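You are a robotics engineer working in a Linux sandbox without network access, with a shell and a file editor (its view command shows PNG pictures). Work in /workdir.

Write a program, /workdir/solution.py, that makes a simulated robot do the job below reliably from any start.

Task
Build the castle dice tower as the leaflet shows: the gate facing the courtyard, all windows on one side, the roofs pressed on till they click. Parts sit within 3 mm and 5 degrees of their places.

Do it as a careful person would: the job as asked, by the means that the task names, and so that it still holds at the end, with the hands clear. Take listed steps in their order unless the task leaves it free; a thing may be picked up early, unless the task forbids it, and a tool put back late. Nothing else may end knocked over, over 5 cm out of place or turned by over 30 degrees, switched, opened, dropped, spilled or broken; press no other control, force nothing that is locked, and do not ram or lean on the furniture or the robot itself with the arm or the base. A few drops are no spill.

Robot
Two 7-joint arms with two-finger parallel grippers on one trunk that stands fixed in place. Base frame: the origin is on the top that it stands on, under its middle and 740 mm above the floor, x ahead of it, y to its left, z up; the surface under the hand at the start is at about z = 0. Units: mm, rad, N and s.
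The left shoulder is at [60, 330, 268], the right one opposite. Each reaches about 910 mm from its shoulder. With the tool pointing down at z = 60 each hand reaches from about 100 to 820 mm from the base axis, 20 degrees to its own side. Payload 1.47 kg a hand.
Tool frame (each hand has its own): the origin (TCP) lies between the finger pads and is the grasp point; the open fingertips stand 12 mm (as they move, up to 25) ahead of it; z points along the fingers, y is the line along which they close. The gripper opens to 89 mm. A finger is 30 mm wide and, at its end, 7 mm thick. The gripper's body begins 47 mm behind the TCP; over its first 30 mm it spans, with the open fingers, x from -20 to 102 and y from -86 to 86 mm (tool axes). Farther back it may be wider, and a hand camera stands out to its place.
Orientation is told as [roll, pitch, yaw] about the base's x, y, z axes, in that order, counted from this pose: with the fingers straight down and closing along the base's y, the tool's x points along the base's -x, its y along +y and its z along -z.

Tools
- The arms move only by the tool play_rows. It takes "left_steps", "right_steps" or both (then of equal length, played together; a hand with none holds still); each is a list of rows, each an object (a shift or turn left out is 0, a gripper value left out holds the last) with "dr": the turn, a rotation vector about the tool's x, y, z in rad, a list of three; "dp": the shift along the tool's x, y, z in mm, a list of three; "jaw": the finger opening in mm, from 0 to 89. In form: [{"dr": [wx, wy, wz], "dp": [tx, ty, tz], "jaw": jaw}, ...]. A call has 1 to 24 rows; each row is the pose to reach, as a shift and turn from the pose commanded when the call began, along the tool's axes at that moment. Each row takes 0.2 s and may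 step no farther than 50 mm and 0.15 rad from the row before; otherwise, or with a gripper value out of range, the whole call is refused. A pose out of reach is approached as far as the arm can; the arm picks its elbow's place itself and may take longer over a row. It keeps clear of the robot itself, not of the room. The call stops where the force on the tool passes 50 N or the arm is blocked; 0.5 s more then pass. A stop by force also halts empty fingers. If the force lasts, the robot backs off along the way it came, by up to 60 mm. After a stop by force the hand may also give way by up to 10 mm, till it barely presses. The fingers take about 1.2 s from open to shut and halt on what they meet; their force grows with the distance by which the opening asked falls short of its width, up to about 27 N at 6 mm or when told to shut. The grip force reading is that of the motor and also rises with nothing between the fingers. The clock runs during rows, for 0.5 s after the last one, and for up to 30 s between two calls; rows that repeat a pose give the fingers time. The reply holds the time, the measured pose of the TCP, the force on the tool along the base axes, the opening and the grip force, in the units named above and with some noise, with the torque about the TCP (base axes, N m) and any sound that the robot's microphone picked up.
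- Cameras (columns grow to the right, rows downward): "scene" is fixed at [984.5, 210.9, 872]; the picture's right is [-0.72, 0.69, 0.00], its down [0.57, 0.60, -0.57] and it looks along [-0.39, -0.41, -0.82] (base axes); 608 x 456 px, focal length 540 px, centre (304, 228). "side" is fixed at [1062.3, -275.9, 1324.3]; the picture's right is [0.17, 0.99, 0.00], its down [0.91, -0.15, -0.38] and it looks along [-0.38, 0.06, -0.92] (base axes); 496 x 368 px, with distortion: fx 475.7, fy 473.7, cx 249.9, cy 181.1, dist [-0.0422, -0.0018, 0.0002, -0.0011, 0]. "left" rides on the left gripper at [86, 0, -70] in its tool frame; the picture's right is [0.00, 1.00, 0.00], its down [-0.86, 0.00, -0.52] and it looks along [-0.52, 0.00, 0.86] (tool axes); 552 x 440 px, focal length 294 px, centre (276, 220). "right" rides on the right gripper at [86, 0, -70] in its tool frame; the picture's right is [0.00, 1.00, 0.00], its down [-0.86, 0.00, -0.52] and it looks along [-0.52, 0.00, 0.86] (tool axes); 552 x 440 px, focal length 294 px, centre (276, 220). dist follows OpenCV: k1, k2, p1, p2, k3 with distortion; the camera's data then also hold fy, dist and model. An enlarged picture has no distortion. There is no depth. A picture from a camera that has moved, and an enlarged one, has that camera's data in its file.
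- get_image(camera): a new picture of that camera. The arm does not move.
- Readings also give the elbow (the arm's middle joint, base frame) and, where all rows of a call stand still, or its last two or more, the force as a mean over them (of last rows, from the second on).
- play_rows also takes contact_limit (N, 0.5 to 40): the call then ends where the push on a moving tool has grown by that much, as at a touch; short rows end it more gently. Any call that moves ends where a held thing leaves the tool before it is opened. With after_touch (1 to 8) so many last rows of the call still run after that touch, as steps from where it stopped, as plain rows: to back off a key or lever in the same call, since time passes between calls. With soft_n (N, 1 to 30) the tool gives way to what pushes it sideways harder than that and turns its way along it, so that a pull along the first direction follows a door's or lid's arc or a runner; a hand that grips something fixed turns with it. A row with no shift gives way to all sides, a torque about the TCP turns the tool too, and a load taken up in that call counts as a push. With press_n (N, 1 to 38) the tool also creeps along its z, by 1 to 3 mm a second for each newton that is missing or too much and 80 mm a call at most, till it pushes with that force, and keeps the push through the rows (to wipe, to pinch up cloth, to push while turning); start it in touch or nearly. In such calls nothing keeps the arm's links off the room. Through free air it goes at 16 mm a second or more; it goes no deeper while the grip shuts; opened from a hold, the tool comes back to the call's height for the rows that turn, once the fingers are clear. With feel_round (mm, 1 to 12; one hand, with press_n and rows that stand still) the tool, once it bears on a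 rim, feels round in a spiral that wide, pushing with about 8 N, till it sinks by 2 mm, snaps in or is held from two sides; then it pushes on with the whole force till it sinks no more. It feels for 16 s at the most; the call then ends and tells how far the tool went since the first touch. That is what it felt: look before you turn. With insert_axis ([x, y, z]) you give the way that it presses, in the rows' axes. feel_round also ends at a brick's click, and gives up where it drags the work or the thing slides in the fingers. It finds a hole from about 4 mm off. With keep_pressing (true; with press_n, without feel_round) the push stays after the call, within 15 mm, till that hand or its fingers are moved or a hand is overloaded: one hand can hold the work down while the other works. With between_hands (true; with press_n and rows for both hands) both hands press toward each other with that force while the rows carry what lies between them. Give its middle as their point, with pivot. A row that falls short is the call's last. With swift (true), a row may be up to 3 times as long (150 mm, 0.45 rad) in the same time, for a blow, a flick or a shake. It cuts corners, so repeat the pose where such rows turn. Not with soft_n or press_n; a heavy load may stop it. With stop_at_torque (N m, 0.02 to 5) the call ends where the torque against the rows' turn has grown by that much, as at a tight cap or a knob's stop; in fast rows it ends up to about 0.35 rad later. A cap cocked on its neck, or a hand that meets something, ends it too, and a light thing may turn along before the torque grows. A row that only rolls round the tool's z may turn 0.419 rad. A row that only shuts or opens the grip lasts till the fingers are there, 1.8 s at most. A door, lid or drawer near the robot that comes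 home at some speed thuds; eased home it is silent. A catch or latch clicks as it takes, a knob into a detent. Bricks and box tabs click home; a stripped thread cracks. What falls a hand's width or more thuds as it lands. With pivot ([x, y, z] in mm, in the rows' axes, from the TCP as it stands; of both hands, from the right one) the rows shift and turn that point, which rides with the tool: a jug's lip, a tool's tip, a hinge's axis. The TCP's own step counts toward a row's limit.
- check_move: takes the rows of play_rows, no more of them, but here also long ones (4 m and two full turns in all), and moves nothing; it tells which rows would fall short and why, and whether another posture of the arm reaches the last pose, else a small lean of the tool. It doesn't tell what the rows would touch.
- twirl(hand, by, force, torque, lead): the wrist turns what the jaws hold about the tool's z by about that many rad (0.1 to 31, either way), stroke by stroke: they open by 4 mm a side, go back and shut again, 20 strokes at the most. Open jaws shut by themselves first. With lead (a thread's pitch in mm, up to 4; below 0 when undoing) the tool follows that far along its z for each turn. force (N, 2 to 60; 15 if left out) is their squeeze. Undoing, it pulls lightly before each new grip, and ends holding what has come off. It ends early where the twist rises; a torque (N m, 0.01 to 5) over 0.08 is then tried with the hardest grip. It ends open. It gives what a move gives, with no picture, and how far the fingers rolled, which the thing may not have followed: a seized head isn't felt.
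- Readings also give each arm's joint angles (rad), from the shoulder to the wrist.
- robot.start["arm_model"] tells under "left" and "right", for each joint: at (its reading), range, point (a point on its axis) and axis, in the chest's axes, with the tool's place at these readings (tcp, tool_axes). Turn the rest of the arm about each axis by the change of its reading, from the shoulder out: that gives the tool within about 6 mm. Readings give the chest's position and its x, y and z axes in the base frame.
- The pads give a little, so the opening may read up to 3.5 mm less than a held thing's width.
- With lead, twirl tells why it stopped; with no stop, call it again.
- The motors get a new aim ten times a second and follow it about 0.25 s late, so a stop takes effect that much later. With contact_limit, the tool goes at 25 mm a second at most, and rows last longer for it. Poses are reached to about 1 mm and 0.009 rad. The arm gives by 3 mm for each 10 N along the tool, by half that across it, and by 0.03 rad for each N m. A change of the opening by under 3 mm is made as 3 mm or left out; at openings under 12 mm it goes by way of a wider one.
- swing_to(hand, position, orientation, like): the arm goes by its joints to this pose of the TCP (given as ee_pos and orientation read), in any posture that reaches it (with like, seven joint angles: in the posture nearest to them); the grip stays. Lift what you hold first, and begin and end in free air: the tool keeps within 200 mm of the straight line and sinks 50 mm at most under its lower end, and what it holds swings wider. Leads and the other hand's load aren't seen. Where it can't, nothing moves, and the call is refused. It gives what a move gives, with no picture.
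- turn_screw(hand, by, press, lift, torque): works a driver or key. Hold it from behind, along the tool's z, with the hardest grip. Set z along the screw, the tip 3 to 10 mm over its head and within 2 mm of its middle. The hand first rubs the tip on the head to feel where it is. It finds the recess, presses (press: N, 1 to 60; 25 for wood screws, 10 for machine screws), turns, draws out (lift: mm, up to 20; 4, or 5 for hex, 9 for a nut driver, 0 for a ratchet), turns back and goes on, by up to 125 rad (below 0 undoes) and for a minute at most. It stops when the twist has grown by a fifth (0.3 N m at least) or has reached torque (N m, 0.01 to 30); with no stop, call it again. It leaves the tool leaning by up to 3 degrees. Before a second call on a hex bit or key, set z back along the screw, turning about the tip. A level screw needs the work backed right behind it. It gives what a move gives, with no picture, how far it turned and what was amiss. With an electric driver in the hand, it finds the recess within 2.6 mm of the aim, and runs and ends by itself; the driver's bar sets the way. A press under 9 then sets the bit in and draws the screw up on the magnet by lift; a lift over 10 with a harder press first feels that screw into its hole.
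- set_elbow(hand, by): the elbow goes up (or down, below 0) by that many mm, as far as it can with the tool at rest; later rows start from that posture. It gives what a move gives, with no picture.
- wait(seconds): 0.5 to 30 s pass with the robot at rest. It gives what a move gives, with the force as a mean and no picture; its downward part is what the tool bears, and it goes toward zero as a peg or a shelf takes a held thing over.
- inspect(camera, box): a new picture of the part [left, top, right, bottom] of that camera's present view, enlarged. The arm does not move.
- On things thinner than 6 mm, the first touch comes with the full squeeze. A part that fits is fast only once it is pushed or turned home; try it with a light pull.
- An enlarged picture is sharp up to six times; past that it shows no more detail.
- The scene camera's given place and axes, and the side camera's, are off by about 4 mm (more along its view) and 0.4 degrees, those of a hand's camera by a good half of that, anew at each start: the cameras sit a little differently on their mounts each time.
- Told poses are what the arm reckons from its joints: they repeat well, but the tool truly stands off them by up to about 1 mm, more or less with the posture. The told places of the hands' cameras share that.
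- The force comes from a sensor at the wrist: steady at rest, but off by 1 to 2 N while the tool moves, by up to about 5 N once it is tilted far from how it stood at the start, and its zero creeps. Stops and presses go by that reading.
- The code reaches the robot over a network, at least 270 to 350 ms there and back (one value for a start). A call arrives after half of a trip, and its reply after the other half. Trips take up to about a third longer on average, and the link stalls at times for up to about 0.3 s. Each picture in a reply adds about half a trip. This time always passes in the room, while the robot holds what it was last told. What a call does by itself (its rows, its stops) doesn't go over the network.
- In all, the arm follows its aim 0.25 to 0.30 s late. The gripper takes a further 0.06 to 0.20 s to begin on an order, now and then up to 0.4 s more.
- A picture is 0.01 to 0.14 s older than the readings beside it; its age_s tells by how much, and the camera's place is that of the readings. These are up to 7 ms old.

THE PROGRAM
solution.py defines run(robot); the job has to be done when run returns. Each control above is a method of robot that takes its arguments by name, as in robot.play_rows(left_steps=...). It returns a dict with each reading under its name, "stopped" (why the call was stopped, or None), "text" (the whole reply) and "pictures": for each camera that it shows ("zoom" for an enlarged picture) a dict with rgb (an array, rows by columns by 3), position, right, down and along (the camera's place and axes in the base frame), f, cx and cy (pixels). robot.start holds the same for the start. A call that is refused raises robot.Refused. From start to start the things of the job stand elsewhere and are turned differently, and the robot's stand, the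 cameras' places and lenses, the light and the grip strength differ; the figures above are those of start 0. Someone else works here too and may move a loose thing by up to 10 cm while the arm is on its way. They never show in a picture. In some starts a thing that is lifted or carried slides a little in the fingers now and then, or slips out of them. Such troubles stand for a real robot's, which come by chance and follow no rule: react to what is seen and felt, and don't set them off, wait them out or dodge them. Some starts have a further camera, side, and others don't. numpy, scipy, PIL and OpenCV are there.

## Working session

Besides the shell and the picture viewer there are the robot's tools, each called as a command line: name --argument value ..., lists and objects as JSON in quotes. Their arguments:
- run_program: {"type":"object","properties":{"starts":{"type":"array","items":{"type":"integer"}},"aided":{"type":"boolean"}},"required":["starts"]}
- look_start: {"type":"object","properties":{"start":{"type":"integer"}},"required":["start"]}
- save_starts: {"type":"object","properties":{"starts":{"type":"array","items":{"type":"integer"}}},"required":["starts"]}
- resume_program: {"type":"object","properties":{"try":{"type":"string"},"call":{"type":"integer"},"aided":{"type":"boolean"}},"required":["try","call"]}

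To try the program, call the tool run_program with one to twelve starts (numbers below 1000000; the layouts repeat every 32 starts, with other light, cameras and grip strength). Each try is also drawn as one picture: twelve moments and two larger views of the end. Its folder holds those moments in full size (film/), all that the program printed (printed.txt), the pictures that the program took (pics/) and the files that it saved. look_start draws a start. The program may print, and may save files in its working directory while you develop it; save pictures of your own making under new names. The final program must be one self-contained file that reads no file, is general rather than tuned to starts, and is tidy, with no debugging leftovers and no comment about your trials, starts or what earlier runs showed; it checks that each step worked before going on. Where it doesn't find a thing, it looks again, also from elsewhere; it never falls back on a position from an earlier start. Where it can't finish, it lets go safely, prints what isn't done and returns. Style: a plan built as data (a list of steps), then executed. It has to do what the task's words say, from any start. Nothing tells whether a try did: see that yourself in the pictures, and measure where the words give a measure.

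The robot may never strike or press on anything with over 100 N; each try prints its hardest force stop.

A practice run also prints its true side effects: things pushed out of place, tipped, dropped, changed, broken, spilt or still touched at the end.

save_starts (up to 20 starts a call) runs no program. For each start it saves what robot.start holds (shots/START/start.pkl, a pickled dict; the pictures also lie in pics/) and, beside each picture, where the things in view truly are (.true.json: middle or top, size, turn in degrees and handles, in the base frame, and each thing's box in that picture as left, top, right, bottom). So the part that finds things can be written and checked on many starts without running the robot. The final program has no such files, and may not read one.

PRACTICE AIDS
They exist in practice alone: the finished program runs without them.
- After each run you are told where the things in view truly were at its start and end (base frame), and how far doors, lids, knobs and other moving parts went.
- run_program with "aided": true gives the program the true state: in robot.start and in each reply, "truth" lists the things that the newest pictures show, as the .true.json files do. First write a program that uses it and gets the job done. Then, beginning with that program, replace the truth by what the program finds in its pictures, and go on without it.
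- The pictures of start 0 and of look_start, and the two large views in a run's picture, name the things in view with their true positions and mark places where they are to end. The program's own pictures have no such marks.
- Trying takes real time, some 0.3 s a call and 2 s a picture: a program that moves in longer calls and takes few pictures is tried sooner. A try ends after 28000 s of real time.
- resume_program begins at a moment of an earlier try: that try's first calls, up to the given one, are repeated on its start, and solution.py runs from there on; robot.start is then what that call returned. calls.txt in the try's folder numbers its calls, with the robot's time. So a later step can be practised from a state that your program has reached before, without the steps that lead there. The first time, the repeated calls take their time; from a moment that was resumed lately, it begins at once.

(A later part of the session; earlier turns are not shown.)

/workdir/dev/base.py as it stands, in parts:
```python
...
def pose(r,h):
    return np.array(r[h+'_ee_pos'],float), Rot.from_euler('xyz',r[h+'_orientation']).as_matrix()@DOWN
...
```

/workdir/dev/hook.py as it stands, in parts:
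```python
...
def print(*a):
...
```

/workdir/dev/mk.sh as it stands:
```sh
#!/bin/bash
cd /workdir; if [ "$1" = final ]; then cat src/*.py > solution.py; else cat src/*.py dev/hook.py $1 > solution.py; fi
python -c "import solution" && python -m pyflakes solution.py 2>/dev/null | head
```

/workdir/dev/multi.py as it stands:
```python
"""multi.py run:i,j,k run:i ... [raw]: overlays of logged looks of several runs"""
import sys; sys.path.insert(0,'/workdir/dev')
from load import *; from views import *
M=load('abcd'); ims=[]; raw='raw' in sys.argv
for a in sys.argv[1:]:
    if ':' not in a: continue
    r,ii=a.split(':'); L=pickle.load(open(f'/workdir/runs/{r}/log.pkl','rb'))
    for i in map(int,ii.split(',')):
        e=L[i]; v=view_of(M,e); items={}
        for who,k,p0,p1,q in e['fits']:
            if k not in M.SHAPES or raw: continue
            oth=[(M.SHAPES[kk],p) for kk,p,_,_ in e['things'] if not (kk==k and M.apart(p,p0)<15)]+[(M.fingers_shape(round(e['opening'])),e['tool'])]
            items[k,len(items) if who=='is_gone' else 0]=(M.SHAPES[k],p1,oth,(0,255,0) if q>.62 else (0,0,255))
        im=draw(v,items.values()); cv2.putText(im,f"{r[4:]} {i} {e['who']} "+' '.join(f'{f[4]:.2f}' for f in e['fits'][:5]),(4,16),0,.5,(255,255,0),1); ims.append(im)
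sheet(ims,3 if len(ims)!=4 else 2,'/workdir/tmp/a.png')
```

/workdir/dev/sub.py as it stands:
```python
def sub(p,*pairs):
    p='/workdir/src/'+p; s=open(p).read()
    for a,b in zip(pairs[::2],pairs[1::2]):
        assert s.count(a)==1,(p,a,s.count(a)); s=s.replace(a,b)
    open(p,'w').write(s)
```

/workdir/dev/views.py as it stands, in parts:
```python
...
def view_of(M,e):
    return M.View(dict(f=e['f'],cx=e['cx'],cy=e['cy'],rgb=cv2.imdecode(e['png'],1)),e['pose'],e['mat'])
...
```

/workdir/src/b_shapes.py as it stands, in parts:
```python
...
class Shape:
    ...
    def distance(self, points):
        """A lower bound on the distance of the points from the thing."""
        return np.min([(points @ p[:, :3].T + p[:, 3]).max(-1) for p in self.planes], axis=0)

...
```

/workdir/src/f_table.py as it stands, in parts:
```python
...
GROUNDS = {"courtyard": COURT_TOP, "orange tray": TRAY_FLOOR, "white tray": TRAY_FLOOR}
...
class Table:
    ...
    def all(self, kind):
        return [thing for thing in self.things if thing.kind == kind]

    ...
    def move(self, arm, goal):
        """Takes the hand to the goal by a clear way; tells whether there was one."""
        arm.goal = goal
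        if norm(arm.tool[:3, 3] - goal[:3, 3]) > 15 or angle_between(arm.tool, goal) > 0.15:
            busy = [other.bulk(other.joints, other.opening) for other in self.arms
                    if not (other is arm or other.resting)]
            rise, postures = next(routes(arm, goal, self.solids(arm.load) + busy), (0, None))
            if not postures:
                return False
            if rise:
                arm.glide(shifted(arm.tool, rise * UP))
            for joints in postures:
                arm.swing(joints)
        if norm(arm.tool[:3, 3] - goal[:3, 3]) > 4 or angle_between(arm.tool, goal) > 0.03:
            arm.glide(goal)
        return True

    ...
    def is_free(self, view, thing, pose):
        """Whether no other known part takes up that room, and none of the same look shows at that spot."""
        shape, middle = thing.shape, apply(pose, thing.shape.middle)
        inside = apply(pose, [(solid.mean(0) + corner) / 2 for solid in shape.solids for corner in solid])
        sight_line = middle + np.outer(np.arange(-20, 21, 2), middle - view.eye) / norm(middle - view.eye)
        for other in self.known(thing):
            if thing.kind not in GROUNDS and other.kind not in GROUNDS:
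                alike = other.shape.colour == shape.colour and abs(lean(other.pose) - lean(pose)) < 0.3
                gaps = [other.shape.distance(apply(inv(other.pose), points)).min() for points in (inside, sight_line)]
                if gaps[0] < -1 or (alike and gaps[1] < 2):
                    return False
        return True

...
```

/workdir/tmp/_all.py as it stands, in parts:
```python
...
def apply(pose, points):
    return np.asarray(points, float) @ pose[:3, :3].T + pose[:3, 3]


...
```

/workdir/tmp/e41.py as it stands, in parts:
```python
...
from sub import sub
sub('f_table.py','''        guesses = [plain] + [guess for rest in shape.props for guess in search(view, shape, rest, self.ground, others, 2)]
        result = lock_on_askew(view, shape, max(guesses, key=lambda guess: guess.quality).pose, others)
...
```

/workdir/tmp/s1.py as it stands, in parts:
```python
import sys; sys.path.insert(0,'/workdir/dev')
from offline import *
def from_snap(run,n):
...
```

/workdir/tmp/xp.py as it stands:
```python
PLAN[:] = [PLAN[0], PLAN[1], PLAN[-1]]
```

```bash
cd /workdir && grep -v "is_gone" runs/040_start36/dev.txt | sed -n '/look 27 mouth/,/short rampart/p' | cut -c1-170 | head -90; python dev/multi.py 040_start36:5,8,19,23,27,28
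```

```text
    #141 look 27 mouth_seen
      measure_load pillar q0.51 d[-0.56 -0.21 -0.26] r[-0.03  0.31 -0.22]
      wide q0.55 d[-3.76 -0.18  0.91] r[ 0.05 11.01 -0.17]
      holds d[-3.04 -0.18  0.59] r[-0.04 11.05  0.05] in tool [ 7.19 -0.15 50.44]
      follow courtyard q0.96 d[ 0.26 -0.19  0.  ] r[-0.   -0.    0.01]
    #142 t542 r play_ dip_in<build_in n10 {'contact_limit': 4.0} p[ 555.4 -265.8   78.2] F[ 0.   0.2 -0.5] o19.9  
         rel d[-0.31  0.42 18.3 ] r[ 0.1  -0.02 -0.12]
    #143 t544 r play_ aim<dip_in n5 {'contact_limit': 4.0} p[ 553.3 -264.3   65.2] F[-0.2  0.1 -0.5] o19.9  
         rel d[1.42 1.39 7.15] r[ 3.86 -4.28 -0.23]
    #144 t546 r play_ dip_in<build_in n17 {'contact_limit': 2.0} p[ 552.9 -265.3   59.5] F[-0.8  0.4  0. ] o19.9  stopped in row 9 (right hand): the force on the tool cha
         rel d[2.39 0.93 1.44] r[ 3.86 -4.28 -0.23]
    #145 t548 r play_ dip_in<build_in n6 {'press_n': 3, 'insert_axis': [0.6, -0.07, 0.79]} p[ 551.9 -264.1   57.4] F[ 0.   0.3 -0.5] o19.9  
         rel d[ 1.11  0.02 -0.66] r[ 3.86 -4.28 -0.23]
    #146 t550 r play_ dip_in<build_in n6 {'press_n': 3, 'insert_axis': [0.6, -0.07, 0.79]} p[ 551.9 -261.7   55.4] F[1.1 0.3 1.1] o19.9  
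         rel d[-1.29  0.26 -2.66] r[ 3.86 -4.28 -0.11]
    #147 t553 r play_ dip_in<build_in n10 {'press_n': 4, 'insert_axis': [0.6, -0.07, 0.79]} p[ 554.8 -264.8   55.2] F[0.1 1.8 3.9] o19.9  
         rel d[-1.44 -0.03 -4.74] r[ 0.1   0.1  -0.06]
   in pillar attempt 0 True d[-1.44 -0.03 -4.74] r[ 0.1   0.1  -0.06]
    #148 t555 r play_ jaw<release n1  p[ 554.8 -264.8   55.2] F[ 0.1  0.4 -0.4] o28.1  
    #149 t557 r play_ release<build_in n4  p[ 554.  -265.5  108.1] F[ 0.   0.3 -0.5] o28.1  
    #151 look 28 confirm
      follow courtyard q0.83 d[ 0.34  0.28 -0.04] r[ 0.    0.   -0.12]
      confirm pillar q0.42 d[-4.72  0.04  0.94] r[ 0.62 -0.07  0.37]
fetch: the pillar does not sit right
    #152 t562 r swing move<travel n1  p[ 644.3 -211.7  284.5] F[ 0.1  0.4 -0.8] o28.1  
    #153 t564 r play_ jaw<hover_over n1  p[ 644.3 -211.6  285.2] F[ 0.   0.6 -0.6] o88.3  
    #155 look 29 check
      follow courtyard q0.95 d[-1.07 -0.56  0.03] r[-0.   -0.    0.24]
    #156 t568 r swing move<travel n1  p[ 613.  -277.3  285.6] F[-0.1  0.6 -0.4] o88.3  
    #158 look 30 overview
      search pillar 6s 0.52@559,-280 0.41@594,-291 0.40@611,-290 0.39@576,-286 0.43@587,-295L 0.38@559,-281
    #159 look 31 take_stock
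      take_stock pillar q0.38 d[-0.63  0.31 -1.19] r[-0.04 -0.07  1.37]
      search pillar 3s 0.38@558,-280 0.24@576,-286 0.27@597,-293L 0.21@580,-293 0.21@559,-281 0.21@579,-291
      propped pillar q0.77 d[-2.06 -7.9  -3.42] r[-10.27   0.55   3.62]
      seen pillar [ 558.95 -287.28   15.55] h4.1 l10.3
   snapshot 159
== pillar  right c0.0 tilt 10>0 w20 from [ 558.95 -287.28   15.55] h-85.8 l10.3 to [ 556.8  -286.85    7.68] h-85.5 l0.1 (0s)
    #160 t587 r play_ jaw<approach n1  p[ 613.1 -277.3  285.4] F[ 0.1  0.6 -0.7] o31.7  
    #161 t590 r swing move<travel n1  p[ 558.6 -277.2  124.3] F[ 0.1  0.6 -0.6] o31.7  
    #163 look 32 sight
      sight pillar q0.40 d[-1.9  -2.15 -2.42] r[-0.13 -1.08  2.64]
      search pillar 2s 0.49@556,-281 0.40@556,-281 0.44@557,-282L 0.39@551,-252L 0.35@552,-267L 0.28@556,-275
      propped pillar q0.76 d[ 0.81 -7.27 -2.56] r[-10.1   -0.98  -0.42]
      seen pillar [ 557.51 -290.22   15.51] h4.4 l10.2
    #164 t599 r play_ take<fetch n3  p[ 555.9 -280.2  109.7] F[-0.1  0.7 -0.5] o31.7  
    #165 t603 r play_ take<fetch n12 {'contact_limit': 5} p[ 555.7 -280.4   70.1] F[ 0.   0.7 -0.6] o31.7  
    #166 t604 r play_ jaw<take n1  p[ 555.8 -280.4   70.2] F[ 0.3  0.8 -0.4] o19.9  
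    #167 t606 r play_ fetch<attempt n4  p[ 555.3 -281.   124.9] F[-0.1  0.7 -0.5] o19.9  
    #168 t607 r swing move<travel n1  p[ 556.  -286.5  118.4] F[-0.2  0.4 -0.4] o19.9  
    #170 look 33 mouth_seen
      measure_load pillar q0.25 d[-0.17 -0.09  0.01] r[-0.48 -0.67  0.  ]
      wide q0.62 d[-2.31 -1.32  0.69] r[ 0.02 11.07 -0.07]
      holds d[-4.52 -0.5  -6.93] r[-0.24  0.1  -0.11] in tool [-4.63  0.58 62.5 ]
      follow courtyard q0.94 d[ 0.19 -0.19 -0.11] r[ 0.    0.   -0.19]
    #171 t612 r play_ dip_in<build_in n7 {'contact_limit': 4.0} p[ 555.5 -290.7   94.5] F[ 0.   0.4 -0.8] o19.9  
         rel d[-0.4  -0.77 18.39] r[ 0.04 -0.28 -0.12]
    #172 t614 r play_ aim<dip_in n5 {'contact_limit': 4.0} p[ 553.5 -288.9   83.7] F[-0.1  0.5 -0.7] o19.9  
         rel d[2.05 1.29 7.61] r[ 3.62 -4.32  0.43]
    #173 t618 r play_ dip_in<build_in n19 {'contact_limit': 2.0} p[ 553.9 -289.8   75.3] F[-0.4  0.4  0. ] o19.9  stopped in row 11 (right hand): the force on the tool ch
         rel d[ 2.98  1.57 -0.8 ] r[ 3.57 -4.32  0.42]
    #174 t620 r play_ dip_in<build_in n6 {'press_n': 3} p[ 553.6 -288.7   75.5] F[ 0.  -0.3  1.5] o19.9  
         rel d[ 1.99  1.54 -0.58] r[ 3.74 -4.43  0.43]
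    #175 t622 r play_ dip_in<build_in n6 {'press_n': 3} p[ 552.  -286.6   73. ] F[1.3 2.  0.1] o19.9  
         rel d[-0.42  0.11 -3.09] r[ 3.74 -4.26  0.43]
    #176 t625 r play_ dip_in<build_in n10 {'press_n': 4} p[ 556.6 -291.2   69.1] F[-0.4  3.7  2.4] o19.9  
         rel d[-0.56  0.36 -6.96] r[ 0.04  0.41 -0.29]
   in pillar attempt 0 True d[-0.56  0.36 -6.96] r[ 0.04  0.41 -0.29]
    #177 t626 r play_ jaw<release n1  p[ 556.5 -291.2   69. ] F[ 0.   0.8 -0.5] o28.1  
    #178 t628 r play_ release<build_in n4  p[ 556.3 -291.8  122.6] F[ 0.   0.5 -0.6] o28.1  
    #180 look 34 confirm
      follow courtyard q0.92 d[0.06 0.12 0.13] r[ 0.    0.   -0.05]
      confirm pillar q0.69 d[ 0.2   0.05 -0.11] r[-0.05  0.25  0.01]
   snapshot 180
== short rampart RELAY left c0.3 tilt 0>0 w4.5 from [649.85 169.35   4.  ] h90.0 l0.0 to [455.16  63.97   4.  ] h60.0 l0.0 (1s)
```

View /workdir/tmp/a.png

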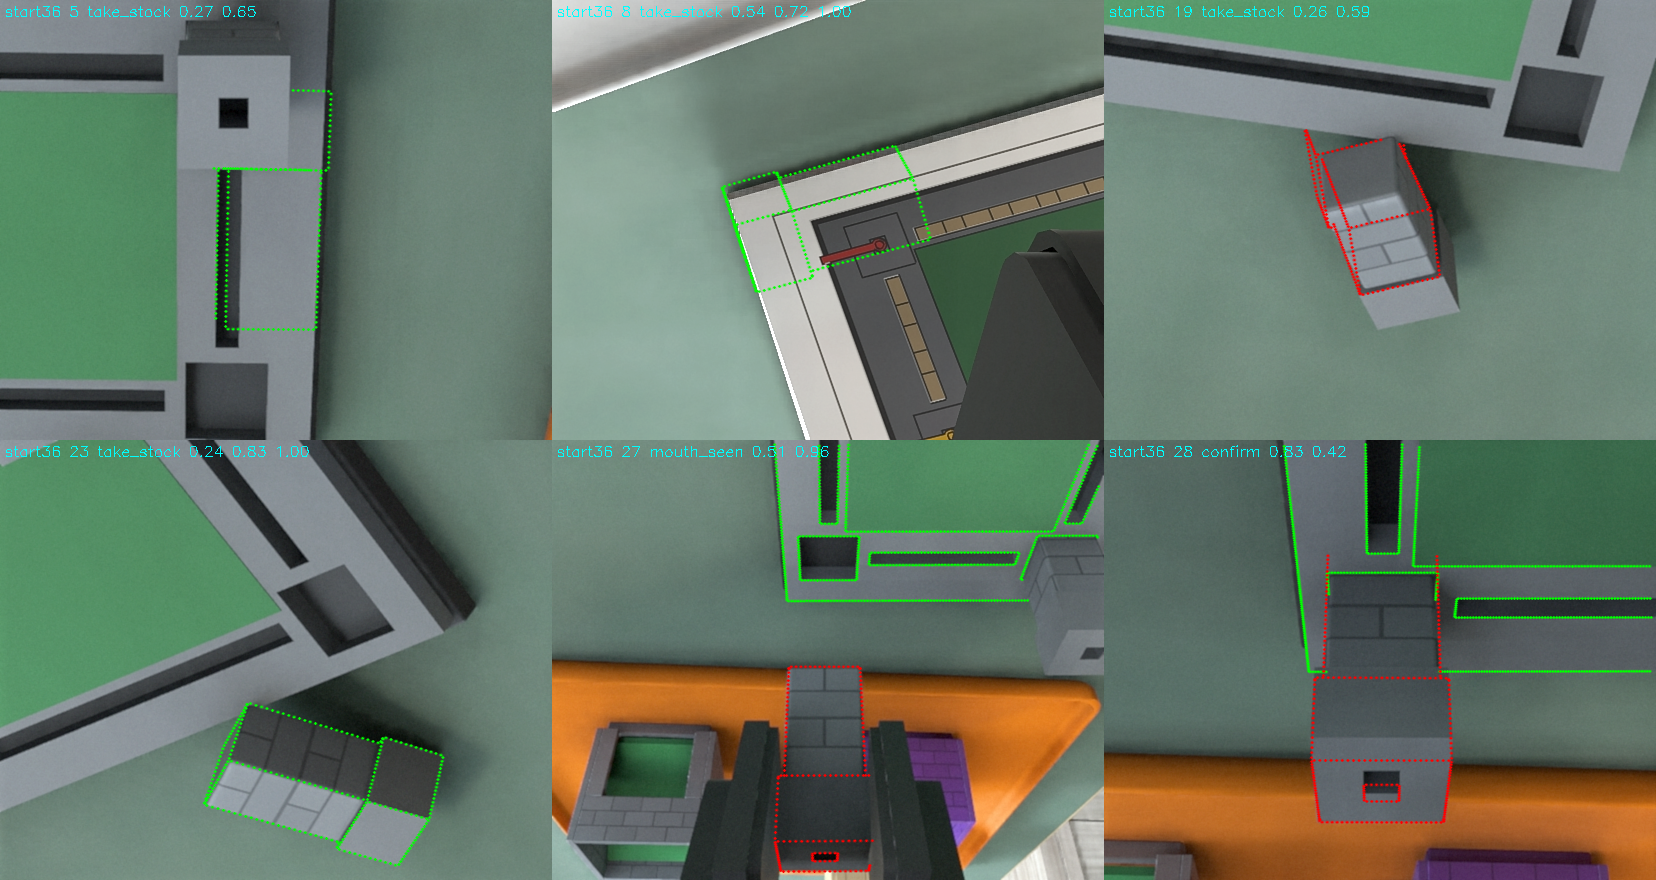

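```bash
cd /workdir && cat > tmp/e42.py <<'E'
import sys; sys.path.insert(0,'/workdir/dev')
from sub import sub
sub('f_table.py','''        """Whether no other known part takes up that room, and none of the same look shows at that spot."""
        shape, middle''','''        """Whether no other part takes up that room, and neither the leaflet nor a like part shows at that spot."""
        if thing.kind in GROUNDS:
            return True
        shape, middle''',
'''            if thing.kind not in GROUNDS and other.kind not in GROUNDS:
''','''            if other.kind not in GROUNDS:
''',
'''                    return False
        return True

    def note_sighting''','''                    return False
        leaflet, place = self.leaflet
        return leaflet.distance(apply(inv(place), sight_line)).min() > 0

    def note_sighting''')
E
python tmp/e42.py; sed -n '/^def leaflet_shape/,/^def stand_shape/p' src/b_shapes.py; grep -n "LEAFLETS =" -A2 src/b_shapes.py; cat > tmp/p5.py <<'E'
from s1 import *
b,log=from_snap('040_start36',86)
e=log[8]; v=view_of(M,e); t=[t for t in b.all('pillar') if t.seat is None][0]
print(t.pose[:3,3], b.is_free(v,t,t.pose), b.leaflet[1][:3,3])
E
cd tmp && OMP_NUM_THREADS=1 python p5.py; cd ..; python dev/resume.py 039_start8 150 tmp/xp.py
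```

```text
def leaflet_shape(ridge, back, printed):
    """A tent whose front rises from the y axis to the ridge (x, z), and whose back comes down at x = `back`."""
    def front(across, up):
        return np.array([(v * ridge[0], u, v * ridge[1]) for u, v in product(across, np.divide(up, norm(ridge)))])

    shape, across, length = Shape(), np.linspace(-200, 200, 9), norm(ridge)
    shape.solids.append(np.r_[front((-211, 211), (0, length)), [(back, u, 0) for u in (-211, 211)]])
    paper = np.r_[front(across, np.linspace(100, length - 12, 4)), front(across[:5], (8, 45)), front(across[5:], (5,))]
    shape.marks = [
        ("paper", 1.0, paper),
        ("paper", -0.5, front((-223, 223), np.linspace(20, length - 12, 6))),
        ("dark", 0.7, front((70, 100, 155, 185), (20, 73))) if printed else ("mat", -0.2, paper),
        ("mat", 0.7, np.array([(10, u, 0) for u in across])),
    ]
    return shape


def headroom_shape():
    """The room that anything on the table may take up."""
    shape = Shape()
    shape.block(200, 900, -900, 900, 0, 265)
    return shape


def stand_shape():
379:LEAFLETS = [leaflet_shape((-151, 262), -300, printed=True), leaflet_shape((-42, 170), -265, printed=False)]
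[351.99  10.66  12.54] False [ 349.34 -158.56    0.  ]
```

resume_program --try "039_start8" --call 150

```text
start 8: the program ran to its end; ended at 518 s after 53 calls; force stops 0; side effects: none; picture: runs/041_start8/film.png
truly, at the start (base frame, mm): castle courtyard middle [573.0, -191.0, 7.0], turned -123.0 degrees; grey gatehouse middle [492.0, -432.0, 34.0], turned 92.0 degrees; beige storey middle [616.0, -547.0, 28.0], turned 92.0 degrees; purple storey middle [612.0, -427.0, 28.0], turned 92.0 degrees; battlement crown middle [496.0, -552.0, 24.0], turned 92.0 degrees; long rampart middle [650.0, 50.0, 21.0], turned 90.0 degrees; long rampart middle [595.0, 50.0, 21.0], turned 90.0 degrees; short rampart middle [650.0, 170.0, 21.0], turned 180.0 degrees; corner pillar middle [465.0, 0.0, 26.0], turned 90.0 degrees; red pennant middle [465.0, 125.0, 30.0], turned 90.0 degrees; corner pillar middle [465.0, 55.0, 26.0], turned 90.0 degrees; yellow pennant middle [465.0, 190.0, 30.0], turned 90.0 degrees; blue turret roof middle [533.0, 5.0, 17.0], turned 90.0 degrees; blue turret roof middle [543.0, 77.0, 11.0], turned 20.0 degrees; blue turret roof middle [533.0, 115.0, 17.0], turned 90.0 degrees; blue turret roof middle [533.0, 170.0, 17.0], turned 90.0 degrees
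truly, at the end (base frame, mm): castle courtyard middle [572.0, -191.0, 7.0], turned -123.0 degrees; grey gatehouse middle [492.0, -432.0, 34.0], turned 92.0 degrees; beige storey middle [616.0, -547.0, 28.0], turned 92.0 degrees; purple storey middle [612.0, -427.0, 28.0], turned 92.0 degrees; battlement crown middle [496.0, -552.0, 24.0], turned 92.0 degrees; long rampart middle [650.0, 50.0, 21.0], turned 90.0 degrees; long rampart middle [595.0, 50.0, 21.0], turned 90.0 degrees; short rampart middle [528.0, -258.0, 25.0], turned -123.0 degrees; corner pillar middle [558.0, -278.0, 30.0], turned 57.0 degrees; red pennant middle [465.0, 126.0, 30.0], turned 90.0 degrees; corner pillar middle [498.0, -239.0, 30.0], turned 57.0 degrees; yellow pennant middle [465.0, 191.0, 30.0], turned 90.0 degrees; blue turret roof middle [533.0, 5.0, 17.0], turned 90.0 degrees; blue turret roof middle [543.0, 76.0, 11.0], turned -4.0 degrees; blue turret roof middle [533.0, 115.0, 17.0], turned 90.0 degrees; blue turret roof middle [533.0, 170.0, 17.0], turned 90.0 degrees
check: a pillar has left its seat
The castle is built.
peak MB 214 cpu 92
```

```bash
cd /workdir && dev/mk.sh && cp -r src tmp/src_042 && cat tmp/xb.py
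```

```text
# ---- practice: let parts fall after the lift, to exercise the recovery
_take = Builder.take


def _dropping(table, thing, way, **k):
    _take(table, thing, way, **k)
    if thing.kind in _DROPS and thing.seat is None and not hasattr(thing, 'dropped') and not any(a.load for a in table.arms if a is not way.arm):
        _DROPS.remove(thing.kind)
        arm, thing.dropped = way.arm, True
        arm.glide(shifted(arm.tool, np.r_[np.random.uniform(-2, 2, 2), np.random.uniform(20, 55)]))
        arm.jaw(arm.opening + 10)


Builder.take = _dropping
_DROPS = ['gatehouse', 'beige storey', 'purple storey', 'crown', 'roof', 'roof', 'roof']
PLAN[:] = [s for s in PLAN if s.kind in ('gatehouse', 'beige storey', 'purple storey', 'crown', 'roof', 'castle')]
```

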